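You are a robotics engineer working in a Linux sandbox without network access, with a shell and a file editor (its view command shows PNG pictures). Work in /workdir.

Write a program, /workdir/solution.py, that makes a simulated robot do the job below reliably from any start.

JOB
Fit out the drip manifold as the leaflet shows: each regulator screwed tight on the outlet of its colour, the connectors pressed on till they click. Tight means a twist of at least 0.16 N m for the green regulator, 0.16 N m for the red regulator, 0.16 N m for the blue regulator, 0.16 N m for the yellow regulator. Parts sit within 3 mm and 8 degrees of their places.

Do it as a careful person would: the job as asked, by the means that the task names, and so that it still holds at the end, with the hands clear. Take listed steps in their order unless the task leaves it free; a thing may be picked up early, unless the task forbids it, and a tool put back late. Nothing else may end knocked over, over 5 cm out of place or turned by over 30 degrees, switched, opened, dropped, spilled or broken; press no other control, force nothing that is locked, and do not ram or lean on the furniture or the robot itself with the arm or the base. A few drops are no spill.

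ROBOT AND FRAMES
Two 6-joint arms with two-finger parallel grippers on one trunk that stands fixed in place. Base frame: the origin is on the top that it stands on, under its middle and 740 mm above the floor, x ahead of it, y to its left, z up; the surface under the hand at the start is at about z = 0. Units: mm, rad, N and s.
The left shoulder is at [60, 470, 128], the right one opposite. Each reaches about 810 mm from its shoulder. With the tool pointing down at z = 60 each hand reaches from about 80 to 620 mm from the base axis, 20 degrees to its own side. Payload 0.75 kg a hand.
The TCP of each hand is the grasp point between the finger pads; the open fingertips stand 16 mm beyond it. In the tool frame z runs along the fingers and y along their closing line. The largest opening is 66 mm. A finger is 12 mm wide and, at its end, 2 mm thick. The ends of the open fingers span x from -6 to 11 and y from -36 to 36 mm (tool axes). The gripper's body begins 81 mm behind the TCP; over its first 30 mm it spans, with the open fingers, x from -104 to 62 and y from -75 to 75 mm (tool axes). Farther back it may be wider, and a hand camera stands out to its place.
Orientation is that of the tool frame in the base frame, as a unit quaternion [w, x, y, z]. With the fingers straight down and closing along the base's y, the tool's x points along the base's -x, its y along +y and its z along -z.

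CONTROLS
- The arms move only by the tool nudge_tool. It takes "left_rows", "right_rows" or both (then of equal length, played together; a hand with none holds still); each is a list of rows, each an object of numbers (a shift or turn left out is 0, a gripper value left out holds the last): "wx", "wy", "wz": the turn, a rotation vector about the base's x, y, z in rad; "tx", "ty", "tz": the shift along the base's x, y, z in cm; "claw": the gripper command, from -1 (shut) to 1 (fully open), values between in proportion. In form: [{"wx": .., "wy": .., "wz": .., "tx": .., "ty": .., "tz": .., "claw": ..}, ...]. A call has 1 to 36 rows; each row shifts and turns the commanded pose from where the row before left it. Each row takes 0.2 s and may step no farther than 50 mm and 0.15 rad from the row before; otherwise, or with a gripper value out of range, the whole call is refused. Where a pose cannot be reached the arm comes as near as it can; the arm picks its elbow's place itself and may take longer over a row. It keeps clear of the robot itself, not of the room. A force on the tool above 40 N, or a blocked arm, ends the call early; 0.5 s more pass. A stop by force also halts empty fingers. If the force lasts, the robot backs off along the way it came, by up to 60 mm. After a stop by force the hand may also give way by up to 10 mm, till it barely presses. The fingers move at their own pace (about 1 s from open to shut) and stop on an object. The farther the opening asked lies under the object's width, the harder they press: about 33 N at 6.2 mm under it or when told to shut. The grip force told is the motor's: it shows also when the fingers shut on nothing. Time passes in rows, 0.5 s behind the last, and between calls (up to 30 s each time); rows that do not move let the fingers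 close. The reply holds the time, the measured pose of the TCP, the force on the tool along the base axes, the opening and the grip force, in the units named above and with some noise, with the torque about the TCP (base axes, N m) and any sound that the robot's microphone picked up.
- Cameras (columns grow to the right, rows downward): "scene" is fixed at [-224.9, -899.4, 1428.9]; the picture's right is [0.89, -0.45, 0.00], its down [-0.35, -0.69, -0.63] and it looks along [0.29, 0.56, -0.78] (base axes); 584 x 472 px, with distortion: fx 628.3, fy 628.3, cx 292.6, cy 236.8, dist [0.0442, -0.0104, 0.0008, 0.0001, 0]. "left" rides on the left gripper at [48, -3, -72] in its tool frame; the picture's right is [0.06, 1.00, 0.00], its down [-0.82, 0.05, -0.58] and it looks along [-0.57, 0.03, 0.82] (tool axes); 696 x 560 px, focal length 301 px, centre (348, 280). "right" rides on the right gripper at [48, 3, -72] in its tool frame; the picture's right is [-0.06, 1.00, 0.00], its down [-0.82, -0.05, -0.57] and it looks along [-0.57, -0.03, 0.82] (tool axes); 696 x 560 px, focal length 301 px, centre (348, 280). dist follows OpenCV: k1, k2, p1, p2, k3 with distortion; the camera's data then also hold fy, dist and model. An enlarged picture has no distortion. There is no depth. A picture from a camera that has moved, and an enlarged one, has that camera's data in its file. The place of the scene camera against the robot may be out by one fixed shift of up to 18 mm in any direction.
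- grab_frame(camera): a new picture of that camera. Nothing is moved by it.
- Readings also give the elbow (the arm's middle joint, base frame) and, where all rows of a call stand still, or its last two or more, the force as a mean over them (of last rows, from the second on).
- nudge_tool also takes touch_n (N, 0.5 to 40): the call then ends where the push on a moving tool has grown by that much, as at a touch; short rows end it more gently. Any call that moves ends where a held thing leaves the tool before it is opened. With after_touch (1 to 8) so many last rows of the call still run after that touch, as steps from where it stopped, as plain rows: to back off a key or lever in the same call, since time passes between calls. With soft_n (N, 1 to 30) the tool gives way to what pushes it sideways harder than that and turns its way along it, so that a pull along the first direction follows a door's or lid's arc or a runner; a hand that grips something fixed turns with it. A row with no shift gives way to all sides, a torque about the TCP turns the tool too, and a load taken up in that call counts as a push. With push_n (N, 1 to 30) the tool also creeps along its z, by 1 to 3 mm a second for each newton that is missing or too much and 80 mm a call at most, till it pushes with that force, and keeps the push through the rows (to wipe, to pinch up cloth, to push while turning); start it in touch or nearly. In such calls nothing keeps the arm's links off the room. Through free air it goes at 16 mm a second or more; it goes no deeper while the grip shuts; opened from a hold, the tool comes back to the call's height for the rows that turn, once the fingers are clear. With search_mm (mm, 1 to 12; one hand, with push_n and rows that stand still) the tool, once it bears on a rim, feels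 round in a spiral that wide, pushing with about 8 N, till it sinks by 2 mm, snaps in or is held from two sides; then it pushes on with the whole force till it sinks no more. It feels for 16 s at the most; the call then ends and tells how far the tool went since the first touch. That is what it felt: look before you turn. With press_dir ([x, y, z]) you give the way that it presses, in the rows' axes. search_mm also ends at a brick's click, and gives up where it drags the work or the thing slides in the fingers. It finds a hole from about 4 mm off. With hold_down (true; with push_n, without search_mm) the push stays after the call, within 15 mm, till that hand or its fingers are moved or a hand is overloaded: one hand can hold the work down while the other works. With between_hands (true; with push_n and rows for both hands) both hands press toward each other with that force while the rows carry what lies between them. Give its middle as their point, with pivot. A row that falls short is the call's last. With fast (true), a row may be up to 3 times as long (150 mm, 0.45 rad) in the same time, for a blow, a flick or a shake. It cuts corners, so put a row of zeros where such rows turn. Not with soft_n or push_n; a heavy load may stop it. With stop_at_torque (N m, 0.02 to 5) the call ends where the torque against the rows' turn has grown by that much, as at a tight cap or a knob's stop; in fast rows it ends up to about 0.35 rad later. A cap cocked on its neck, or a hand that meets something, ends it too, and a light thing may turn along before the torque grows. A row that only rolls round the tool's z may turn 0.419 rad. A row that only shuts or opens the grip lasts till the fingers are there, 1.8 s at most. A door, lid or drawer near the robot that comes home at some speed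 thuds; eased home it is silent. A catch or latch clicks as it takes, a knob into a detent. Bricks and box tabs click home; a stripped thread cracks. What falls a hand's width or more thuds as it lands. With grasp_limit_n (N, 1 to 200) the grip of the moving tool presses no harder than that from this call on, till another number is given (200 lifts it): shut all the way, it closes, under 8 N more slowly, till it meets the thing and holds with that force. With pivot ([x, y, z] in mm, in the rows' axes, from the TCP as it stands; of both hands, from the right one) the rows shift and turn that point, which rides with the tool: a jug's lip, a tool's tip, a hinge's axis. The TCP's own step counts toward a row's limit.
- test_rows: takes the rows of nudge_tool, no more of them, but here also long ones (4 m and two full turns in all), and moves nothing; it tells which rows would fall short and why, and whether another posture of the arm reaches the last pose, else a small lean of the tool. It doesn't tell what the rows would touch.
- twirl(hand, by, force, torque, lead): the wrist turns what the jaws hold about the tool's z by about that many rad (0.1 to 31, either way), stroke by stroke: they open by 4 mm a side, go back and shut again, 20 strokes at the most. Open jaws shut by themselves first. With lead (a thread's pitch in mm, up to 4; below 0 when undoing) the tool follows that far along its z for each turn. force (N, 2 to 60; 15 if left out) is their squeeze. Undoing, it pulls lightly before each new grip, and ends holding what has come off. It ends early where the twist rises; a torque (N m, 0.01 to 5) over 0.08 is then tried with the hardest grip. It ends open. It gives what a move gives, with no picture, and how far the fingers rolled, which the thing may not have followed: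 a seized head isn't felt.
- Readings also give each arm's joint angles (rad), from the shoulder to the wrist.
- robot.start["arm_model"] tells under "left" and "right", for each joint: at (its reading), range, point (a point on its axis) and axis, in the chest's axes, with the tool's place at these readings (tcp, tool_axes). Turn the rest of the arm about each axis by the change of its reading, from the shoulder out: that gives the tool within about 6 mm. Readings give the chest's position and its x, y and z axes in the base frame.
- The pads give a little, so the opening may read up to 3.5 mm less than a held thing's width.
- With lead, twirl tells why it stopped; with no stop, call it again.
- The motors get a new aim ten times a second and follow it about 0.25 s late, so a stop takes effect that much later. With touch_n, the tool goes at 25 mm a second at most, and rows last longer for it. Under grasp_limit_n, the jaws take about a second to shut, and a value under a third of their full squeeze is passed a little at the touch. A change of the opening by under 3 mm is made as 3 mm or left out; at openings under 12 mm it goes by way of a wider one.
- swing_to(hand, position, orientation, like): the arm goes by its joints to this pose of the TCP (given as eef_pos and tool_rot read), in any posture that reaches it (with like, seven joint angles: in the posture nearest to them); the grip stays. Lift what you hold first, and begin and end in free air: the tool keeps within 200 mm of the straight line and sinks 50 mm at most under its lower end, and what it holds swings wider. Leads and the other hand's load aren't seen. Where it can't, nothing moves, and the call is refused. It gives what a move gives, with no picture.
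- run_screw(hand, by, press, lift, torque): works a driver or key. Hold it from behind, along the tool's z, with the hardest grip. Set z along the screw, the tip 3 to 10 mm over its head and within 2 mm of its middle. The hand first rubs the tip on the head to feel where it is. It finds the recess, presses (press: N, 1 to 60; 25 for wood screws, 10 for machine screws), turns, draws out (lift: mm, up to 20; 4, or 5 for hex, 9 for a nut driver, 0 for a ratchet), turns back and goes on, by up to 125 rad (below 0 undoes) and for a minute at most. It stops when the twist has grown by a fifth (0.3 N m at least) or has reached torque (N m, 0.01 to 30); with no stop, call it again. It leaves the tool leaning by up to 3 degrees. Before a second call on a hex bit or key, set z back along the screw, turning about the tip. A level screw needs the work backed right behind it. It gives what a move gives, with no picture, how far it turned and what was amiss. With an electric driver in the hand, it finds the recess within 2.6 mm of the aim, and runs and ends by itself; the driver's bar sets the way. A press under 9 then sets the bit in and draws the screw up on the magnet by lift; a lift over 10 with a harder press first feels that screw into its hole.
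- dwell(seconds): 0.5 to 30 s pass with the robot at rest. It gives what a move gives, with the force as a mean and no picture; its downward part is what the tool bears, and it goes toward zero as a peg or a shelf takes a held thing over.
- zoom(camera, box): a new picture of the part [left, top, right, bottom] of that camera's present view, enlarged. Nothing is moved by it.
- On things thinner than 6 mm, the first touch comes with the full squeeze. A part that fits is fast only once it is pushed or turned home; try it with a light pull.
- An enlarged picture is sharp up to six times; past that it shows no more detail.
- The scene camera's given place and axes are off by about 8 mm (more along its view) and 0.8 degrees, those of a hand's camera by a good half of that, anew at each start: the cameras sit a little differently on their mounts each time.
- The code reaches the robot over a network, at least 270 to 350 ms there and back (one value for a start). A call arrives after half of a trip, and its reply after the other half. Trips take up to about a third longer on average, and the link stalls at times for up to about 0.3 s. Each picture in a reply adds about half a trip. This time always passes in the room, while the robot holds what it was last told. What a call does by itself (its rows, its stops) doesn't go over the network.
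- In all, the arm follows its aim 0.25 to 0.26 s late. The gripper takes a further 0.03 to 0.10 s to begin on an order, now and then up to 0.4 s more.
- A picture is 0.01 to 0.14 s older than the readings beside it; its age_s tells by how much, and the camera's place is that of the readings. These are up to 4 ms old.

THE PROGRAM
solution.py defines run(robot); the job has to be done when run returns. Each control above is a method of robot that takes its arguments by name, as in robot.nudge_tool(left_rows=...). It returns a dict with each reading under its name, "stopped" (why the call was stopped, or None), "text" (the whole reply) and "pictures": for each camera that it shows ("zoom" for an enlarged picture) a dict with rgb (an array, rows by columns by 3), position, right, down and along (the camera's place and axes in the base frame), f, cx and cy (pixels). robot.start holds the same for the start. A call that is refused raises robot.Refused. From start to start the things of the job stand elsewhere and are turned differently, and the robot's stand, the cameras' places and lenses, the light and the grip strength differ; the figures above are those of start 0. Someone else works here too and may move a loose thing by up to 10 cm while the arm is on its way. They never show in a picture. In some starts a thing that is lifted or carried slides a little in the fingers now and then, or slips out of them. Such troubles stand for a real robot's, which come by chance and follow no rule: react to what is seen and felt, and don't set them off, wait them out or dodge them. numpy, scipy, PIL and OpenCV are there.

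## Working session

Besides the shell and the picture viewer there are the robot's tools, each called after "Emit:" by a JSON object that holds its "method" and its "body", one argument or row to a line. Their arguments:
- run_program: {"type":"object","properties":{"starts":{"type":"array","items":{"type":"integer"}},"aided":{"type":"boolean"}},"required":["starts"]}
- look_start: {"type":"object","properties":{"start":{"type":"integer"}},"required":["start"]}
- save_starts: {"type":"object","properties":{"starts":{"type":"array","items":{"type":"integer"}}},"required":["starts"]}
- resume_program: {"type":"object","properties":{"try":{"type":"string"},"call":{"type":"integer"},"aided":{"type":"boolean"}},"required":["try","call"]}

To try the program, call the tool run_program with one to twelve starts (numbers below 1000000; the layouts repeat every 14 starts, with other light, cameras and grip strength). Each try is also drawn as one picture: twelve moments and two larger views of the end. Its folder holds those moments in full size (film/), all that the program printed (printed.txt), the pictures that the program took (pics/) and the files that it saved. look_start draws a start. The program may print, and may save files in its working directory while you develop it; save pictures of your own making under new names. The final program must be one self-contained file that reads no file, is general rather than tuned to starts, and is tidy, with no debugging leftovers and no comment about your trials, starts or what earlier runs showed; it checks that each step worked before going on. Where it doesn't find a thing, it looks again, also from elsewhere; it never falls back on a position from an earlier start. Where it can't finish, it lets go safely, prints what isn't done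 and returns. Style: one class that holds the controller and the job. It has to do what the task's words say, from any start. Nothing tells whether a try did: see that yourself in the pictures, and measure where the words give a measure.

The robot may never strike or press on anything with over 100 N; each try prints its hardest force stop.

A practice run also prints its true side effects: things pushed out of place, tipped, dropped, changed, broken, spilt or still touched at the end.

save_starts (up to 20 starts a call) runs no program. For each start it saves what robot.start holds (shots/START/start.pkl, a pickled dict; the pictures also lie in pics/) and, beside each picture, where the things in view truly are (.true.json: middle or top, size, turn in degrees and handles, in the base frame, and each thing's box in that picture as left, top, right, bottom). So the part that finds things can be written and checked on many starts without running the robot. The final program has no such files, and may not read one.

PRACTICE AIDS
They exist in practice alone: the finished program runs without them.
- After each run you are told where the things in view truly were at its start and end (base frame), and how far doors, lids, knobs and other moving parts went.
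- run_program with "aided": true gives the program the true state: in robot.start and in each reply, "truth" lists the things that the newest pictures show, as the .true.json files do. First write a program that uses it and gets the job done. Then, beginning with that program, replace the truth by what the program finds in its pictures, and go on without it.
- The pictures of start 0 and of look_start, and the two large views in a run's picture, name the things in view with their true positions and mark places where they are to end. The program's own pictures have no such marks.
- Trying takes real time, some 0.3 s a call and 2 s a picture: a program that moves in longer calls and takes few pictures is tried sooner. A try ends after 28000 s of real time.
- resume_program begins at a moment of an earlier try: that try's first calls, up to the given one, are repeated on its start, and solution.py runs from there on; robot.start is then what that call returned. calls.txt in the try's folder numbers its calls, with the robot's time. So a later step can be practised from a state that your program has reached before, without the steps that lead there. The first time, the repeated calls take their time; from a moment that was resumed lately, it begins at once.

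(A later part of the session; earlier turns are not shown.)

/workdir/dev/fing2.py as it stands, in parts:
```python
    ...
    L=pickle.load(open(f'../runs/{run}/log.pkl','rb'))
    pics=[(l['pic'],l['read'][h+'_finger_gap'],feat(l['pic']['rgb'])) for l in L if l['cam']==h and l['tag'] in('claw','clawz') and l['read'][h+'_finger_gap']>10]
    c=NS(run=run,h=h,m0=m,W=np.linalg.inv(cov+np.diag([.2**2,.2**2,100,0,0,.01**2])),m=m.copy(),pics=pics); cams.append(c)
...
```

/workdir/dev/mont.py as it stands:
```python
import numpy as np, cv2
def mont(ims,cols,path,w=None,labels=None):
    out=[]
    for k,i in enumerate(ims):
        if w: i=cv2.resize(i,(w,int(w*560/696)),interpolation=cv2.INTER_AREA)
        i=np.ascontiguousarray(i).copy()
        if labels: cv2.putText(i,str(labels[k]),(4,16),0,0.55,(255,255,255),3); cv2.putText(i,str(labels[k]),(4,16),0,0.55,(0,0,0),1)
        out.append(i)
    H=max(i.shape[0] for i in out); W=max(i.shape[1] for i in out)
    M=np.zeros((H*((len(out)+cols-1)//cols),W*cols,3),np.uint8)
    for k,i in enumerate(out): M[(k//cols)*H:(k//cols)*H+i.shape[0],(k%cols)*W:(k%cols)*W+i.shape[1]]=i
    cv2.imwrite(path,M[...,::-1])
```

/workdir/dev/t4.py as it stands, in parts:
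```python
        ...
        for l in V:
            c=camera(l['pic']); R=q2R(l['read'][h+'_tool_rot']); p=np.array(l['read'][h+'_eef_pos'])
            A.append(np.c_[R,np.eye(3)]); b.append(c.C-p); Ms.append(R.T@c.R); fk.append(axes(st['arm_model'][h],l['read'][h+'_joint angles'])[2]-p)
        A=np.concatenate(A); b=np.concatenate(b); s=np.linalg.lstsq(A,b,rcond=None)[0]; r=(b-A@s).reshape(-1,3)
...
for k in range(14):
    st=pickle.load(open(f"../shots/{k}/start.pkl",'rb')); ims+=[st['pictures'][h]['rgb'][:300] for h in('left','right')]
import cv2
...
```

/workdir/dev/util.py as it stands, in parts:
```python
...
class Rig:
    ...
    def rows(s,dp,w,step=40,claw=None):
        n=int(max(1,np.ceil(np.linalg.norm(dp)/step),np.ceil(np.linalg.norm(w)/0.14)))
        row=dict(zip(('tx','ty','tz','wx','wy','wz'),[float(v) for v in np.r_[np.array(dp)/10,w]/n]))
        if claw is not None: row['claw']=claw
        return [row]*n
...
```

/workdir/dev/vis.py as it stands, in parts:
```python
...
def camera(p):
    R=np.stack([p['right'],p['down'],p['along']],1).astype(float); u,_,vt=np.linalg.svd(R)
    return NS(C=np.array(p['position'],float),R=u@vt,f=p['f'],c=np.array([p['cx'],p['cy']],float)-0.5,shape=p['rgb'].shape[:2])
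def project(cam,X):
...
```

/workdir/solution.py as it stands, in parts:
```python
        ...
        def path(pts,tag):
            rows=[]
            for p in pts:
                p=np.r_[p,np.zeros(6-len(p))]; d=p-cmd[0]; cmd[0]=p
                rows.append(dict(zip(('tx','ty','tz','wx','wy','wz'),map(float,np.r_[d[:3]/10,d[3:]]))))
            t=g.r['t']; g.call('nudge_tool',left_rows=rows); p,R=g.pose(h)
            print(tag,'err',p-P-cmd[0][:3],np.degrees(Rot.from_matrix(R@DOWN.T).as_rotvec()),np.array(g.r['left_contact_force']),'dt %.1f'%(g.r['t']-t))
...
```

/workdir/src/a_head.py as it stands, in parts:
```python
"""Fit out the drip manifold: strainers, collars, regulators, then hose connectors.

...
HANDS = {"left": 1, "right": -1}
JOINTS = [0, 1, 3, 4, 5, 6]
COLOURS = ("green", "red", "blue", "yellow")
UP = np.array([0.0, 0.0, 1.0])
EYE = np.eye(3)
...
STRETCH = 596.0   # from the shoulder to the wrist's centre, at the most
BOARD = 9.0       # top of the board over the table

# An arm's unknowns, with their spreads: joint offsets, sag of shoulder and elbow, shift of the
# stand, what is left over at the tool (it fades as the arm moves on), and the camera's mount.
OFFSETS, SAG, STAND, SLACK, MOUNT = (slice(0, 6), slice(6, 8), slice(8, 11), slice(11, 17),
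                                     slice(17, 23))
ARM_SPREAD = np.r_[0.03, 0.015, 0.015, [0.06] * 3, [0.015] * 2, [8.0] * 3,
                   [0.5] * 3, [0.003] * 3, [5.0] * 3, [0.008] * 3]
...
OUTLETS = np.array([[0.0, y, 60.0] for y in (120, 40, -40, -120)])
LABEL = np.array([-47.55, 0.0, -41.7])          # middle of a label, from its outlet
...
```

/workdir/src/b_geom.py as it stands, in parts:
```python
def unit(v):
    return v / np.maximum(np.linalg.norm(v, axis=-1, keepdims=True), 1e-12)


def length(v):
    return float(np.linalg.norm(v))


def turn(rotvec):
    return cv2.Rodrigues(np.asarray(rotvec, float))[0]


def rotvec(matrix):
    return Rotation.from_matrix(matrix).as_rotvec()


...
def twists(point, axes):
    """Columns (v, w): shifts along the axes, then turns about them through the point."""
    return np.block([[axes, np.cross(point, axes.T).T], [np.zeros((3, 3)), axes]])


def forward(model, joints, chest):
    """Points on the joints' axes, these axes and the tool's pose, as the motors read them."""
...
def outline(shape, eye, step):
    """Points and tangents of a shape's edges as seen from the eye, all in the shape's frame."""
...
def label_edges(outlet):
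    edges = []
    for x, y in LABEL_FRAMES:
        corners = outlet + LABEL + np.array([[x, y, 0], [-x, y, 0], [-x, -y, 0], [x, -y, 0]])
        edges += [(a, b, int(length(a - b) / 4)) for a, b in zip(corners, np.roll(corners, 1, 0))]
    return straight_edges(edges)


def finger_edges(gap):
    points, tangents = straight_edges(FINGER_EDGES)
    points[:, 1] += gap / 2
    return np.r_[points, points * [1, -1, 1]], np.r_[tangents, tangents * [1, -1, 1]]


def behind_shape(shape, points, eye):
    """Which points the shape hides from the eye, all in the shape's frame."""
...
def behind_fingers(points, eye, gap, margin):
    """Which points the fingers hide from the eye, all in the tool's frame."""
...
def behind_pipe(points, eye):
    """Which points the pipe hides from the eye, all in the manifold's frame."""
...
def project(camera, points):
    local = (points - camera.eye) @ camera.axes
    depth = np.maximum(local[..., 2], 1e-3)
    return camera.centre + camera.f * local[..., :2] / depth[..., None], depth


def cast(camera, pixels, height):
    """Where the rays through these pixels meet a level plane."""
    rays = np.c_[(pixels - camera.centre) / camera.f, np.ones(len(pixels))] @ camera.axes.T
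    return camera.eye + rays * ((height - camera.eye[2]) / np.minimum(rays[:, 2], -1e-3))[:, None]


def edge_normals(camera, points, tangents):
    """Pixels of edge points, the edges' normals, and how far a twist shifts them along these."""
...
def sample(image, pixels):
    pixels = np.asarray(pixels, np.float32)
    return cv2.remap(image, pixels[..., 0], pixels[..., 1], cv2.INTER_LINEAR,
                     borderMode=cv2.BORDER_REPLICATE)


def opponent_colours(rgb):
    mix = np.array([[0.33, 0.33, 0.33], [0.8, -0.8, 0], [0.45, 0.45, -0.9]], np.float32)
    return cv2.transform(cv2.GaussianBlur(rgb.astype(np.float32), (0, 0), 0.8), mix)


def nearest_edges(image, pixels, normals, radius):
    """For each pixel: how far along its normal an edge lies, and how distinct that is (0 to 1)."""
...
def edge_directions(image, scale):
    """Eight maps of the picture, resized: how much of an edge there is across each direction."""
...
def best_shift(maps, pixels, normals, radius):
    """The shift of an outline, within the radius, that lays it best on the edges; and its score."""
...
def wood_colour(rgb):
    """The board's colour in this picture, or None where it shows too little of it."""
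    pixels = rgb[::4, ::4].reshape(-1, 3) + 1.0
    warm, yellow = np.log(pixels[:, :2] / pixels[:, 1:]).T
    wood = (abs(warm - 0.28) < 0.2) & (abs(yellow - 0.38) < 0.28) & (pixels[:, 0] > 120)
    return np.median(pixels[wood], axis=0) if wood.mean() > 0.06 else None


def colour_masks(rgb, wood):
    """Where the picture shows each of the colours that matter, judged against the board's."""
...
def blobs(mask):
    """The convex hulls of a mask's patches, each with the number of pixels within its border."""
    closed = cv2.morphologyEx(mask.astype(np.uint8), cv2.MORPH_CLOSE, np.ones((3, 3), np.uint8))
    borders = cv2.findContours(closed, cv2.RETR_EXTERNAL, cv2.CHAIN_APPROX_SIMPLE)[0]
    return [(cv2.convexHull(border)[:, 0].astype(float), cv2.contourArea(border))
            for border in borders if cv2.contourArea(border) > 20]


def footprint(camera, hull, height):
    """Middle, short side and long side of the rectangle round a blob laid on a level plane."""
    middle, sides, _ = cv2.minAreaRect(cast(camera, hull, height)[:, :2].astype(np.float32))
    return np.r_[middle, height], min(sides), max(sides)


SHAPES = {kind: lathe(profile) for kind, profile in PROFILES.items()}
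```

```bash
cd /workdir/src; cat > c_est.py <<'EOF'
class Unfinished(Exception):
    """A step could not be done."""


class ManifoldFitter:
    def __init__(self, robot):
        self.robot = robot
        self.now = robot.start
        self.chest = np.array(robot.start["chest position"])
        self.state, self.cov = np.zeros(0), np.zeros((0, 0))
        self.arms = {hand: self.new_arm(hand) for hand in HANDS}
        self.manifold = self.new_thing("manifold")
        self.parts = [self.new_thing(kind, KINDS[kind].colour or colour)
                      for kind in KINDS for colour in COLOURS]
        self.outlet_colours = []

    # ---- the estimate: arms, cameras and things ----

    def new_unknowns(self, spread):
        first = len(self.state)
        self.state = np.r_[self.state, np.zeros(len(spread))]
        self.cov = np.pad(self.cov, (0, len(spread)))
        self.cov[first:, first:] = np.diag(np.square(spread))
        return slice(first, len(self.state))

    def new_arm(self, hand):
        position, rot, _ = self.reading(hand)
        picture = self.now["pictures"][hand]
        lens = np.array([47.5, -2.9 * HANDS[hand], -72.0])
        return Record(slot=self.new_unknowns(ARM_SPREAD), model=self.now["arm_model"][hand],
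                      lens=lens, lens_axes=rot.T @ self.picture_axes(picture),
                      lens_bias=picture["position"] - position - rot @ lens,
                      last_view=(position, rot), wood=np.array([217.0, 167.0, 111.0]), held=None)

    def new_thing(self, kind, colour=None):
        return Record(kind=kind, colour=colour, shape=SHAPES.get(kind), slot=self.new_unknowns([1.0] * 6),
                      axes=EYE, hand=None, known=False, outlet=None, match=0.0)

    def reading(self, hand):
        rot = Rotation.from_quat(np.roll(self.now[hand + "_tool_rot"], -1)).as_matrix()
        return np.array(self.now[hand + "_eef_pos"]), rot, np.array(self.now[hand + "_joint angles"])[JOINTS]

    def gap(self, hand):
        return self.now[hand + "_finger_gap"]

    @staticmethod
    def picture_axes(picture):
        return Rotation.from_matrix(np.c_[picture["right"], picture["down"], picture["along"]]).as_matrix()

    def bend(self, hand, chain):
        """The motion that takes the tool from where it is read to where it truly is."""
        errors = self.state[self.arms[hand].slot]
        levers = np.cross(chain.points[4] - chain.points[1:3], -UP) / 400
        levers = (levers * chain.axes[1:3]).sum(1)
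        angles = errors[OFFSETS] + np.r_[0, errors[SAG] * levers, 0, 0, 0]
        rot, shift = EYE, errors[STAND] + errors[SLACK][:3]
        for point, axis, angle in zip(chain.points, chain.axes, angles):
            step = turn(axis * angle)
            rot, shift = rot @ step, shift + rot @ (point - step @ point)
        step = turn(errors[SLACK][3:])
        tcp = rot @ chain.tcp + shift
        return step @ rot, step @ (shift - tcp) + tcp, levers

    def tool(self, hand, reading=None):
        """The tool's true pose, with its twist for each unknown."""
        arm = self.arms[hand]
        position, rot, joints = reading or self.reading(hand)
        chain = forward(arm.model, joints, self.chest)
        bend, shift, levers = self.bend(hand, chain)
        origin = bend @ position + shift
        turns = np.r_[np.cross(chain.points, chain.axes).T, chain.axes.T]
        free = twists(origin, EYE)
        rates = np.zeros((6, len(self.state)))
        rates[:, arm.slot] = np.c_[turns, turns[:, 1:3] * levers, free[:, :3], free, np.zeros((6, 6))]
        return Record(origin=origin, axes=bend @ rot, rates=rates)

    def camera(self, view):
        arm, tool = self.arms[view.hand], self.tool(view.hand, view.reading)
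        mount = self.state[arm.slot][MOUNT]
        eye = tool.origin + tool.axes @ (arm.lens + mount[:3])
        rates = tool.rates.copy()
        rates[:, arm.slot][:, MOUNT] = twists(eye, tool.axes)
        return Record(eye=eye, axes=tool.axes @ turn(mount[3:]) @ arm.lens_axes, f=view.f,
                      centre=view.centre, rates=rates, tool=tool)

    def pose(self, thing, tool=None):
        """A thing's pose, with its twist for each unknown; that of a held one rides on the tool."""
        if thing.hand:
            frame = tool or self.tool(thing.hand)
        else:
            frame = Record(origin=np.zeros(3), axes=EYE, rates=np.zeros((6, len(self.state))))
        values = self.state[thing.slot]
        origin = frame.origin + frame.axes @ values[:3]
        rates = frame.rates.copy()
        rates[:, thing.slot] = twists(origin, frame.axes)
        return Record(origin=origin, axes=frame.axes @ turn(values[3:]) @ thing.axes, rates=rates)

    def put(self, thing, origin, axes, spread, hand=None):
        """Believe a thing to be at this pose, in the room or in a hand; spread is in that frame."""
        if hand:
            tool = self.tool(hand)
            origin, axes = (origin - tool.origin) @ tool.axes, tool.axes.T @ axes
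        self.state[thing.slot] = np.r_[origin, 0, 0, 0]
        self.cov[thing.slot] = self.cov[:, thing.slot] = 0
        thing.axes, thing.hand, thing.known = axes, hand, True
        self.doubt(thing, spread)

    def doubt(self, thing, spread):
        self.cov[thing.slot, thing.slot] += np.diag(np.square(spread))

    def fade_slack(self, view):
        arm = self.arms[view.hand]
        position, rot, _ = view.reading
        keep = np.exp(-0.05 - length(position - arm.last_view[0]) / 120
                      - length(rotvec(rot @ arm.last_view[1].T)))
        arm.last_view = position, rot
        slack = np.arange(len(self.state))[arm.slot][SLACK]
        self.state[slack] *= keep
        self.cov[slack] *= keep
        self.cov[:, slack] *= keep
        self.cov[slack, slack] += (1 - keep ** 2) * ARM_SPREAD[SLACK] ** 2

    def correct(self, prior, terms, scales):
        """One robust Gauss-Newton step from the prior on these terms; gives the covariance."""
        step = np.zeros(len(self.state))
        for scale in scales:
            information, pull = np.zeros_like(self.cov), np.zeros_like(step)
            for term in terms:
                residual = term.offsets - term.shifts @ (term.rates @ step)
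                weighted = term.shifts.T * term.weights / (1 + (residual / scale) ** 2) ** 2
                information += term.rates.T @ (weighted @ term.shifts) @ term.rates
                pull += term.rates.T @ (weighted @ term.offsets)
            cov = np.linalg.solve(np.eye(len(step)) + self.cov @ information, self.cov)
            step = cov @ (pull + information @ (self.state - prior)) + prior - self.state
        self.state = self.state + step
        return (cov + cov.T) / 2

    def outlet(self, index):
        """The origin of an outlet."""
        manifold = self.pose(self.manifold)
        return manifold.origin + manifold.axes @ OUTLETS[index]

    def solids(self, tool=None, hand=None):
        """The round things that stand about, or are in this hand, each with its pose."""
        solids = [Record(thing=part, shape=part.shape, **vars(self.pose(part, tool)))
                  for part in self.parts if part.known and part.hand in (None, hand)]
        if self.manifold.known:
            solids += [Record(thing=self.manifold, shape=SHAPES["outlet"], origin=self.outlet(index),
                              axes=self.pose(self.manifold).axes) for index in range(len(OUTLETS))]
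        return solids

    # ---- looking ----

    def picture(self, hand, at=None, zoom=2.0):
        """A picture of the hand's camera, enlarged round a point if one is given."""
        arm = self.arms[hand]
        if at is None:
            picture = self.robot.grab_frame(camera=hand)["pictures"][hand]
        else:
            wide = self.robot.start["pictures"][hand]
            size = np.array(wide["rgb"].shape[1::-1])
            whole = Record(hand=hand, reading=None, f=wide["f"], centre=size / 2)
            half = size / 2 / zoom
            middle = np.clip(project(self.camera(whole), at)[0], half, size - half)
            box = [int(value) for value in np.r_[middle - half, middle + half]]
            picture = self.robot.zoom(camera=hand, box=box)["pictures"]["zoom"]
        rot = self.picture_axes(picture) @ arm.lens_axes.T
        position = picture["position"] - arm.lens_bias - rot @ arm.lens
        rgb = np.ascontiguousarray(picture["rgb"][..., :3])
        wood = wood_colour(rgb) if at is None else None
        if wood is not None:
            arm.wood = wood
        view = Record(hand=hand, reading=(position, rot, self.reading(hand)[2]), gap=self.gap(hand),
                      rgb=rgb, image=opponent_colours(rgb), f=picture["f"], maps=None, masks=None,
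                      centre=np.array([picture["cx"], picture["cy"]]) - 0.5,
                      size=np.array(rgb.shape[1::-1]), scale=min(1.0, 300 / picture["f"]))
        self.fade_slack(view)
        return view

    def maps(self, view):
        if view.maps is None:
            view.maps = edge_directions(view.image, view.scale)
        return view.maps

    def masks(self, view):
        if view.masks is None:
            view.masks = colour_masks(view.rgb, self.arms[view.hand].wood)
        return view.masks

    def contours(self, view, things):
        """The edges of these things that the picture ought to show, in each thing's own frame."""
        camera = self.camera(view)
        tool, solids, contours = camera.tool, self.solids(camera.tool, view.hand), []
        for solid in solids:
            middle, depth = project(camera, solid.origin + solid.axes[:, 2] * solid.shape.height / 2)
            solid.pixel, solid.span = middle, camera.f * (0.6 * solid.shape.height + 20) / depth
            solid.shown = depth > 30 and (abs(middle - view.size / 2) < view.size / 2 + 2 * solid.span).all()
            solid.step = 2.5 * depth / camera.f
        for solid in solids:
            if not solid.shown or not any(solid.thing is thing for thing in things):
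                continue
            pose = self.pose(solid.thing, tool)
            points, tangents = outline(solid.shape, (camera.eye - solid.origin) @ solid.axes, solid.step)
            offset = (solid.origin - pose.origin) @ pose.axes
            points = points + offset
            if solid.thing is self.manifold:
                points, tangents = map(np.concatenate, zip((points, tangents), label_edges(offset)))
            world = pose.origin + points @ pose.axes.T
            shown = (abs(project(camera, world)[0] - view.size / 2) < view.size / 2 - 6).all(1)
            shown &= ~behind_fingers((world - tool.origin) @ tool.axes, (camera.eye - tool.origin) @ tool.axes,
                                     view.gap, -0.5 if solid.thing.hand else 1.2)
            if self.manifold.known:
                frame = self.pose(self.manifold)
                shown &= ~behind_pipe((world - frame.origin) @ frame.axes, (camera.eye - frame.origin) @ frame.axes)
            for other in solids:
                if other.shown and length(other.pixel - solid.pixel) < other.span + 2 * solid.span:
                    shown[shown] = ~behind_shape(other.shape, (world[shown] - other.origin) @ other.axes,
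                                                 (camera.eye - other.origin) @ other.axes)
            if shown.sum() >= 20:
                contours.append(Record(thing=solid.thing, points=points[shown], tangents=tangents[shown]))
        return contours

    def finger_contour(self, view):
        camera = self.camera(view)
        points, tangents = finger_edges(view.gap)
        pixels = project(camera, camera.tool.origin + points @ camera.tool.axes.T)[0]
        shown = (abs(pixels - view.size / 2) < view.size / 2 - 6).all(1)
        return Record(thing=None, points=points[shown], tangents=tangents[shown])

    def edge_term(self, camera, contour):
        """Where a contour falls in the picture, and how the unknowns move it."""
        pose = self.pose(contour.thing, camera.tool) if contour.thing else camera.tool
        points = pose.origin + contour.points @ pose.axes.T
        pixels, normals, shifts = edge_normals(camera, points, contour.tangents @ pose.axes.T)
        per_mm = camera.f / project(camera, points.mean(0))[1]
        weight = min(1, 40 / len(points)) / (0.4 ** 2 + (0.2 * per_mm) ** 2)
        return Record(pixels=pixels, normals=normals, shifts=shifts, rates=pose.rates - camera.rates,
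                      per_mm=per_mm, weights=np.full(len(points), weight))

    def fit_roughly(self, view, contours, prior):
        """Lay each contour on the edges as a whole, as far as it is uncertain."""
        camera, terms = self.camera(view), []
        for contour in contours:
            term = self.edge_term(camera, contour)
            variance = ((term.shifts @ (term.rates @ self.cov @ term.rates.T)) * term.shifts).sum(1)
            radius = np.clip((3 * np.sqrt(variance.max()) + term.per_mm) * view.scale, 3, 36)
            pixels = (term.pixels + 0.5) * view.scale - 0.5
            shift, _ = best_shift(self.maps(view), pixels, term.normals, radius)
            term.offsets = term.normals @ shift / view.scale
            term.weights = term.weights / 10
            terms.append(term)
        self.correct(prior, terms, np.array([60, 20, 10, 5]) / view.scale)

    def fit_finely(self, view, contours, prior, radii):
        """Draw each point of the contours to its nearest edge; note how well each then matches."""
        for radius in np.array(radii) / np.sqrt(view.scale):
            camera, before = self.camera(view), self.state
            terms = [self.edge_term(camera, contour) for contour in contours]
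            for term in terms:
                term.offsets, term.distinct = nearest_edges(view.image, term.pixels, term.normals, radius)
                term.weights = term.weights * term.distinct
            cov = self.correct(prior, terms, [radius, radius / 2, radius / 2.5])
        for contour, term in zip(contours, terms):
            residual = term.offsets - term.shifts @ (term.rates @ (self.state - before))
            contour.match = (term.distinct * (abs(residual) < 0.5 + 0.15 * term.per_mm)).mean()
        return cov

    def fit(self, view, things):
        """Correct the estimate by these things' edges; a thing that doesn't match is left out."""
        prior, fingers = self.state, []
        if not self.arms[view.hand].held and view.gap > 15:
            fingers = [contour for contour in [self.finger_contour(view)] if len(contour.points) > 30]
        for thing in things:
            thing.match = 0.0
        contours = self.contours(view, things)
        if contours:
            self.fit_roughly(view, contours, prior)
        contours = self.contours(view, things) + fingers
        if contours:
            self.fit_finely(view, contours, prior, (6, 4.5, 3.5, 3))
        good = [contour for contour in contours if contour.match > GOOD_MATCH]
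        if good:
            self.cov = self.fit_finely(view, good, prior, (3, 2.5))
        else:
            self.state = prior
        for contour in contours:
            if contour.thing:
                contour.thing.match = max(contour.thing.match, contour.match)
        return contours

    def look(self, hand, at=None, zoom=2.0):
        view = self.picture(hand, at, zoom)
        self.fit(view, [self.manifold] + self.parts)
        return view

    def calibrate_mount(self, hand):
        """Find the camera's place on the hand from the fingers, which it sees."""
        view, arm = self.picture(hand), self.arms[hand]
        contour, prior = self.finger_contour(view), self.state
        light = np.log(view.image[..., 0] + 20)
        term = self.edge_term(self.camera(view), contour)
        slopes = (term.shifts @ term.rates)[:, arm.slot][:, MOUNT][:, :3]
        shifts = np.mgrid[-12:13, -12:13, -16:17].reshape(3, -1).T
        across = (shifts @ slopes.T)[..., None] * term.normals + term.pixels
        contrast = abs(sample(light, across + 2 * term.normals) - sample(light, across - 2 * term.normals))
        self.state = prior.copy()
        self.state[arm.slot][MOUNT][:3] += shifts[np.minimum(contrast, 0.7).mean(1).argmax()]
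        self.cov = self.fit_finely(view, [contour], prior, (12, 8, 6, 4, 3))
        return contour.match > GOOD_MATCH

    def find_labels(self, view):
        """The four coloured labels in a row, in order along it: (colour, middle, hull) each."""
        camera, height, found = self.camera(view), BOARD + OUTLETS[0, 2] + LABEL[2], []
        for colour in COLOURS:
            for hull, _ in blobs(self.masks(view)[colour]):
                middle, short, long = footprint(camera, hull, height)
                if 12 < short < 29 and 48 < long < 74:
                    found.append(Record(colour=colour, middle=middle))
        for first in found:
            for last in found:
                if 195 < length(first.middle - last.middle) < 285:
                    places = np.linspace(first.middle, last.middle, 4)
                    row = [min(found, key=lambda label: length(label.middle - place)) for place in places]
                    if len({label.colour for label in row}) == 4 and all(
                            length(label.middle - place) < 15 for label, place in zip(row, places)):
                        yield row

    def find_manifold(self, view):
        """Find the manifold by its labels and coloured rings, and fit the estimate to it."""
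        camera = self.camera(view)
        for row in self.find_labels(view):
            along = unit(row[0].middle - row[-1].middle)
            axes = np.c_[np.cross(along, UP), along, UP]
            marks = []
            for label, outlet in zip(row, OUTLETS):
                marks.append((outlet + LABEL, label.middle))
                for hull, _ in blobs(self.masks(view)[label.colour]):
                    middle, short, long = footprint(camera, hull, BOARD + outlet[2] + 6)
                    if 18 < short and 27 < long < 52 and length((middle - label.middle + axes @ LABEL)[:2]) < 25:
                        marks.append((outlet + 6 * UP, middle))
            if len(marks) < 6:
                continue
            before = self.state.copy(), self.cov.copy(), self.manifold.known
            if not self.manifold.known:
                origin = np.mean([label.middle for label in row], axis=0) - axes @ LABEL
                self.put(self.manifold, np.r_[origin[:2], BOARD], axes, [40, 40, 0.01, 1e-4, 1e-4, 0.3])
                self.outlet_colours = [label.colour for label in row]
            self.fit_marks(view, [mark[0] for mark in marks], project(camera, np.array([mark[1] for mark in marks]))[0])
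            self.fit(view, [self.manifold])
            if self.manifold.match > GOOD_MATCH:
                return True
            self.state, self.cov, self.manifold.known = before
        return False

    def fit_marks(self, view, points, pixels):
        """Correct the estimate by points of the manifold seen at these pixels."""
        prior = self.state
        crosses = Record(thing=self.manifold, points=np.repeat(points, 2, axis=0),
                         tangents=np.tile(EYE[:2], (len(points), 1)))
        for _ in range(4):
            term = self.edge_term(self.camera(view), crosses)
            term.offsets = ((np.repeat(pixels, 2, axis=0) - term.pixels) * term.normals).sum(1)
            term.weights[:] = (3 * term.per_mm) ** -2
            cov = self.correct(prior, [term], [200, 20])
        self.cov = cov

    def unexplained(self, view):
        """Where the picture shows neither the fingers nor any known thing."""
        camera = self.camera(view)
        tool, free = camera.tool, np.ones(view.size[::-1], np.uint8)
        ring = np.c_[np.cos(np.arange(12) * np.pi / 6), np.sin(np.arange(12) * np.pi / 6), np.zeros(12)]
        hulls = [solid.origin + np.concatenate([ring * (r + 2.5) + UP * z for r, z in solid.shape.rows[:, :2]]) @ solid.axes.T
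                 for solid in self.solids(tool, view.hand)]
        frame = self.pose(self.manifold)
        for low, high in (((-62, -180, 0), (48, 180, 20)), ((-22, -200, 20), (22, 200, 60))):
            box = np.array([(x, y, z) for x, y, z in np.array(np.meshgrid(*zip(low, high))).reshape(3, -1).T])
            hulls.append(frame.origin + box @ frame.axes.T)
        for side in (1, -1):
            corners = np.array([(10, -1, 17), (-3, -1, 17), (10, 3, 17), (-26, 4, -45), (19, 4, -40), (19, 30, -40)])
            hulls.append(tool.origin + ((corners + [0, view.gap / 2, 0]) * [1, side, 1]) @ tool.axes.T)
        for hull in hulls:
            pixels, depth = project(camera, hull)
            if depth.min() > 5:
                cv2.fillConvexPoly(free, cv2.convexHull(np.round(pixels).astype(np.int32)), 0)
        return free > 0

    def ground(self, view, place, radius):
        """The height of what a thing stands on: the board's where wood shows round it."""
        angles = np.linspace(0, 2 * np.pi, 24)
        ring = np.c_[place[0] + radius * np.cos(angles), place[1] + radius * np.sin(angles), 0 * angles + BOARD / 2]
        wood = sample(self.masks(view)["wood"].astype(np.float32), project(self.camera(view), ring[None])[0])
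        return BOARD if wood.mean() > 0.35 else 0.0

    def find_parts(self, view):
        """Try the picture's unexplained patches of colour for the parts whose places aren't known."""
        for kind in ("regulator", "connector", "collar", "strainer"):
            height, size = KINDS[kind].patch
            for colour in {part.colour for part in self.parts if part.kind == kind and not part.known}:
                camera = self.camera(view)
                for hull, _ in blobs(self.masks(view)[colour] & self.unexplained(view)):
                    place, short, long = footprint(camera, hull, BOARD + height)
                    missing = [part for part in self.parts if (part.kind, part.colour) == (kind, colour) and not part.known]
                    if not missing or not (0.5 * size < short and long < 2 * size and 60 < place[0] < 540):
                        continue
                    part = missing[0]
                    before = self.state.copy(), self.cov.copy()
                    floor = self.ground(view, place, part.shape.radius + 12)
                    place = cast(camera, project(camera, place[None])[0], floor + height)[0]
                    self.put(part, np.r_[place[:2], floor], EYE, [4, 4, 0.05, 0.001, 0.001, 0.001])
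                    self.fit(view, [part])
                    if part.match < FOUND_MATCH:
                        self.state, self.cov = before
                        part.known = False

EOF
cat >> a_head.py <<'EOF'
EOF
python3 - <<'EOF'
s=open('/workdir/src/a_head.py').read()
s=s.replace('''BOARD = 9.0       # top of the board over the table
''','''BOARD = 9.0       # top of the board over the table
GOOD_MATCH = 0.42   # share of an outline that must lie on edges for it to be trusted
FOUND_MATCH = 0.5   # and for a thing to count as found anew
''')
open('/workdir/src/a_head.py','w').write(s)
EOF
cat > /workdir/src/z_dev.py <<'EOF'


# ======== development harness ========
import os, pickle, time, sys
np.set_printoptions(precision=2, suppress=True, linewidth=170)
cv2.setNumThreads(1)


class Tap:
    def __init__(self, robot):
        self._r = robot; self.start = robot.start; self.Refused = robot.Refused; self.n = 0
        self._f = open('tape.pkl', 'wb'); self._dump('start', {}, robot.start)

    def _dump(self, name, kw, reply):
        slim = dict(reply) if isinstance(reply, dict) else reply
        if isinstance(slim, dict) and 'pictures' in slim:
            slim['pictures'] = {k: {**v, 'rgb': cv2.imencode('.png', v['rgb'], [cv2.IMWRITE_PNG_COMPRESSION, 1])[1]} for k, v in slim['pictures'].items()}
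        pickle.dump((name, kw, slim), self._f); self._f.flush()

    def __getattr__(self, name):
        def call(**kw):
            self.n += 1
            try:
                reply = getattr(self._r, name)(**kw)
            except self.Refused as e:
                self._dump(name, kw, str(e)); print('REFUSED', self.n, name, e); raise
            self._dump(name, kw, reply)
            return reply
        return call


class Dev(ManifoldFitter):
    OVERLAY = True
    def log(self, *a):
        print('[%d %.0f]' % (self.robot.n, self.now['t']), *a, flush=True)

    def fit(self, view, things):
        t = time.process_time(); contours = super().fit(view, things); t = time.process_time() - t
        if len(things) == 1 and things[0] is not self.manifold:
            self.log('   try', things[0].kind, things[0].colour, '%.2f' % things[0].match, self.pose(things[0]).origin)
        else:
            self.log('  fit', view.hand, ' '.join('%s%.2f' % (c.thing.kind[:3] if c.thing else 'fin', c.match) for c in contours), 'cpu %.2f' % t)
        if self.OVERLAY:
            cam = self.camera(view); im = view.__dict__.setdefault('drawn', view.rgb.copy())
            for c in contours:
                for u in self.edge_term(cam, c).pixels[::2]:
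                    cv2.circle(im, tuple(np.round(u * 16).astype(int)), 12, (0, 255, 255) if c.match > GOOD_MATCH else (255, 0, 255), -1, cv2.LINE_AA, 4)
            os.makedirs('ov', exist_ok=True); cv2.imwrite('ov/%04d.jpg' % self.robot.n, im[..., ::-1])
        return contours

    def save(self, name):
        pickle.dump((self.robot.n, {k: v for k, v in vars(self).items() if k != 'robot'}), open(name + '.ck', 'wb'))
        self.log('checkpoint', name)

    def load(self, path):
        n, d = pickle.load(open(path, 'rb')); now = self.now; vars(self).update(d); self.robot.n = n
        if 't' in now: self.now = now
EOF
cat > /workdir/dev/t7.py <<'EOF'
import sys,pickle,os,time
src=''.join(open('/workdir/src/'+f).read() for f in('a_head.py','b_geom.py','c_est.py','z_dev.py'))
exec(compile(src,'src','exec'))
os.makedirs('/workdir/pics/t7',exist_ok=True); os.chdir('/workdir/pics/t7')
run=sys.argv[1]
L=pickle.load(open(f'/workdir/runs/{run}/log.pkl','rb')); st=pickle.load(open(f"/workdir/shots/{run.split('start')[1]}/start.pkl",'rb'))
class R:
    start=st; n=0
    def grab_frame(s,camera): return dict(pictures={camera:s.pic})
r=R(); f=Dev(r)
for h in HANDS:
    r.pic=st['pictures'][h]; f.now=st; print(h,f.calibrate_mount(h),f.state[f.arms[h].slot][MOUNT]); cal=False
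    for i,l in enumerate(L):
        if l['cam']!=h or l['tag'] not in('view','near'): continue
        r.pic=l['pic']; r.n=i; f.now=l['read']; v=f.picture(h); print(f.now[h+'_eef_pos'])
        if not cal:
            cal=f.find_manifold(v); print('manifold',cal,f.outlet_colours,f.pose(f.manifold).origin)
            if not cal: continue
        else: f.fit(v,[f.manifold]+f.parts)
        t=time.process_time(); f.find_parts(v); print('find cpu',time.process_time()-t)
    print(f.state[f.arms[h].slot]*np.r_[[57.3]*8,[1]*6,[57.3]*3,1,1,1,[57.3]*3])
M=f.pose(f.manifold); print(M.origin,rotvec(M.axes))
for p in f.parts: print(p.kind,p.colour,p.known,(f.pose(p).origin-M.origin)@M.axes+[280,0,9])
EOF
cd /workdir/dev; python3 t7.py 004_start0 2>&1 | tail -120
```

```text
manifold False [] [0. 0. 0.]
[285.7, 58.2, 140.3]
manifold False [] [0. 0. 0.]
[284.7, 59.5, 134.1]
manifold False [] [0. 0. 0.]
[286.0, 61.3, 138.7]
manifold False [] [0. 0. 0.]
[285.1, -0.7, 164.1]
manifold False [] [0. 0. 0.]
[284.0, 60.4, 219.0]
manifold False [] [0. 0. 0.]
[398.6, 19.0, 152.3]
manifold False [] [0. 0. 0.]
[399.3, 21.3, 148.5]
manifold False [] [0. 0. 0.]
[340.1, 120.1, 199.5]
manifold False [] [0. 0. 0.]
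[ 0.    0.    0.    0.    0.    0.    0.    0.    0.    0.    0.    0.    0.    0.    0.    0.    0.   -0.41  0.95 -3.   -0.16  0.17 -0.01]
right True [-0.11 -4.56 -0.77  0.    0.   -0.  ]
[301.8, -129.8, 279.6]
[29 93]   fit right man0.85 man0.88 man0.81 man0.82 fin0.96 cpu 0.34
manifold True ['green', 'red', 'blue', 'yellow'] [254.7   23.86   9.  ]
[29 93]    try regulator red 0.15 [ 381.51 -192.22    9.  ]
[29 93]    try regulator red 0.20 [ 315.55 -204.54    9.  ]
[29 93]    try regulator red 0.18 [ 250.13 -216.69    9.  ]
[29 93]    try regulator blue 1.00 [353.62 362.75   9.  ]
[29 93]    try connector dark 0.87 [ 398.48 -263.75    9.  ]
[29 93]    try connector dark 0.81 [ 329.39 -275.96    9.  ]
[29 93]    try connector dark 0.82 [ 261.08 -289.01    9.  ]
[29 93]    try collar red 0.89 [ 387.02 -199.26    9.  ]
[29 93]    try collar red 0.93 [ 317.78 -212.      9.  ]
[29 93]    try collar red 0.96 [ 248.81 -224.68    9.  ]
[29 93]    try strainer white 0.72 [366.2  289.68   9.  ]
[29 93]    try strainer white 0.83 [297.83 276.67   9.  ]
find cpu 1.7006828010000006
[247.3, -229.7, 249.4]
[30 96]   fit right col0.20 col0.18 col0.14 con0.24 con0.40 con0.07 man0.26 man0.18 man0.16 fin0.98 cpu 0.34
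[30 96]    try regulator red 0.09 [ 426.32 -183.12    9.  ]
[30 96]    try connector dark 0.85 [ 453.68 -244.48    9.  ]
[30 96]    try collar red 0.87 [ 442.25 -179.48    9.  ]
find cpu 0.5766760820000005
[349.7, -261.1, 200.3]
[31 99]   fit right col0.13 col0.08 col0.28 con0.07 con0.03 con0.14 man0.07 fin0.98 cpu 0.46
find cpu 0.12949057799999952
[350.9, -259.4, 149.5]
[32 102]   fit right col0.14 col0.08 col0.24 con0.10 con0.04 con0.14 con0.12 fin0.98 cpu 0.24
[32 102]    try strainer white 0.17 [ 393.46 -312.85    9.  ]
[32 102]    try strainer white 0.00 [ 346.87 -330.88    9.  ]
find cpu 0.3201048970000002
[278.7, -260.3, 129.3]
[33 106]   fit right col0.06 col0.02 col0.08 col0.92 con0.31 con0.04 con0.05 con0.90 man0.18 fin1.00 cpu 0.45
find cpu 0.10810408299999974
[380.3, -210.1, 130.8]
[34 109]   fit right col0.16 col0.23 col0.27 con0.08 con0.13 man0.20 fin1.00 cpu 0.37
find cpu 0.10217054200000053
[420.0, -239.4, 130.1]
[35 112]   fit right col0.18 col0.04 con0.12 con0.05 fin0.92 cpu 0.29
find cpu 0.12595178699999998
[286.9, -89.1, 198.7]
[36 116]   fit right col0.98 col0.96 con0.87 con0.78 man0.99 man0.90 man0.90 man0.86 fin0.99 cpu 0.41
[36 116]    try strainer white 0.00 [460.48 122.46   9.  ]
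find cpu 0.30598192899999965
[284.2, -90.4, 139.9]
[37 118]   fit right col0.96 col0.97 con0.88 man0.90 man0.88 man0.90 fin1.00 cpu 0.42
[37 118]    try strainer white 0.00 [ 358.9  -281.97    9.  ]
find cpu 0.2670931430000003
[284.4, -19.0, 136.2]
[38 121]   fit right col0.81 man0.95 man0.92 man0.89 man0.90 fin0.99 cpu 0.44
[38 121]    try strainer white 0.10 [425.01  89.89   9.  ]
[38 121]    try strainer white 0.08 [423.16 134.99   9.  ]
find cpu 0.4659185239999992
[287.8, -19.4, 138.3]
[39 125]   fit right str0.79 str0.84 reg0.95 man0.96 man0.90 man0.88 man0.91 fin0.95 cpu 0.38
[39 125]    try strainer white 0.24 [539.31 192.35   0.  ]
find cpu 0.2250200650000007
[285.5, -21.2, 139.5]
[40 129]   fit right str0.79 reg0.97 man0.89 man0.92 man0.84 fin1.00 cpu 0.29
find cpu 0.0966055309999998
[283.7, 43.1, 154.8]
[41 133]   fit right str0.76 str0.83 reg0.96 man0.86 man0.91 man0.91 fin1.00 cpu 0.25
[41 133]    try strainer white 0.37 [231.47 274.41   9.  ]
[41 133]    try strainer white 0.00 [536.74  35.72   0.  ]
[41 133]    try strainer white 0.14 [442.32  37.21   9.  ]
find cpu 0.4218915780000003
[285.5, -21.4, 220.4]
[42 137]   fit right col0.97 col0.60 con0.95 con0.87 man0.88 man0.86 man0.85 man0.96 fin0.98 cpu 0.35
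find cpu 0.10371577399999943
[349.3, -1.7, 187.1]
[43 140]   fit right str0.38 str0.29 col0.26 col0.19 con0.20 man0.20 man0.20 man0.16 fin0.98 cpu 0.25
[43 140]    try strainer white 0.06 [489.75  31.79   0.  ]
find cpu 0.21243707
[354.7, -0.6, 166.0]
[44 143]   fit right str0.09 str0.05 col0.16 man0.20 man0.17 man0.14 man0.22 fin0.98 cpu 0.30
[44 143]    try strainer white 0.17 [427.37 139.95   9.  ]
[44 143]    try strainer white 0.23 [350.97 238.6    9.  ]
[44 143]    try strainer white 0.21 [291.24 230.13   9.  ]
find cpu 0.4918813259999997
[340.4, -80.9, 201.3]
[45 148]   fit right str0.64 str0.63 reg0.96 man0.81 man0.87 man0.85 man0.86 fin0.99 cpu 0.37
[45 148]    try strainer white 0.52 [231.17 273.79   9.  ]
[45 148]    try strainer white 0.60 [163.66 256.72   9.  ]
find cpu 0.3998083450000003
[  7.25   0.81  -0.4    2.93  -3.78  -1.21  -0.21  -1.01  27.82 -30.92  -0.02   1.6    1.99  -0.32  -0.11  -0.09   0.02  -0.23  -4.66  -0.86   0.11   0.14  -0.26]
[252.53  22.52   9.  ] [ 0.   -0.    0.16]
strainer white True [440.3  244.9    8.99]
strainer white True [370.55 244.81   9.  ]
strainer white True [299.89 251.21   9.  ]
strainer white True [230.68 245.59   9.  ]
collar red True [ 370.57 -240.32    8.99]
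collar red True [ 300.2  -240.25    8.99]
collar red True [ 230.13 -240.24    9.  ]
collar red True [ 440.39 -240.28    8.99]
regulator green False [27.19 19.14  0.  ]
regulator red False [27.19 19.14  0.  ]
regulator blue True [440.47 319.76   8.96]
regulator yellow False [27.19 19.14  0.  ]
connector dark True [ 370.63 -305.61    8.99]
connector dark True [ 300.33 -305.34    8.99]
connector dark True [ 230.3  -305.37    8.99]
connector dark True [ 440.56 -305.85    8.99]
```

```bash
cd /workdir/dev; python3 t7.py 004_start0 2>&1 | head -40; python3 - <<'EOF'
import pickle,sys
sys.path.insert(0,'/workdir/dev')
from mont import mont
import numpy as np
src=''.join(open('/workdir/src/'+f).read() for f in('a_head.py','b_geom.py'))
exec(src)
ims=[]
for run in ('004_start0','004_start7','004_start2'):
  L=pickle.load(open(f'/workdir/runs/{run}/log.pkl','rb'))
  for h in('left','right'):
    l=[l for l in L if l['cam']==h and l['tag']=='view'][0]; rgb=l['pic']['rgb']; m=colour_masks(rgb,wood_colour(rgb)); o=np.full_like(rgb,128)
    for k,c in dict(wood=(180,150,120),red=(255,0,0),green=(0,255,0),blue=(0,0,255),yellow=(255,255,0),white=(255,255,255),dark=(0,0,0)).items(): o[m[k]]=c
    ims+=[rgb[:300],o[:300]]
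mont(ims,2,'/workdir/pics/a.png')
EOF
```

```text
left True [-0.41  0.95 -3.   -0.    0.   -0.  ]
[300.7, 170.9, 279.5]
manifold False [] [0. 0. 0.]
[248.5, 271.5, 251.6]
manifold False [] [0. 0. 0.]
[351.2, 299.2, 199.2]
manifold False [] [0. 0. 0.]
[351.0, 301.5, 150.8]
manifold False [] [0. 0. 0.]
[277.3, 300.5, 127.9]
manifold False [] [0. 0. 0.]
[381.4, 250.8, 129.8]
manifold False [] [0. 0. 0.]
[420.6, 278.2, 130.0]
manifold False [] [0. 0. 0.]
[285.5, 129.8, 200.1]
manifold False [] [0. 0. 0.]
[285.8, 130.4, 138.9]
manifold False [] [0. 0. 0.]
[285.7, 58.2, 140.3]
manifold False [] [0. 0. 0.]
[284.7, 59.5, 134.1]
manifold False [] [0. 0. 0.]
[286.0, 61.3, 138.7]
manifold False [] [0. 0. 0.]
[285.1, -0.7, 164.1]
manifold False [] [0. 0. 0.]
[284.0, 60.4, 219.0]
manifold False [] [0. 0. 0.]
[398.6, 19.0, 152.3]
manifold False [] [0. 0. 0.]
[399.3, 21.3, 148.5]
manifold False [] [0. 0. 0.]
[340.1, 120.1, 199.5]
manifold False [] [0. 0. 0.]
[ 0.    0.    0.    0.    0.    0.    0.    0.    0.    0.    0.    0.    0.    0.    0.    0.    0.   -0.41  0.95 -3.   -0.16  0.17 -0.01]
right True [-0.11 -4.56 -0.77  0.    0.   -0.  ]
[301.8, -129.8, 279.6]
[29 93]   fit right man0.85 man0.88 man0.81 man0.82 fin0.96 cpu 0.31
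manifold True ['green', 'red', 'blue', 'yellow'] [254.7   23.86   9.  ]
```

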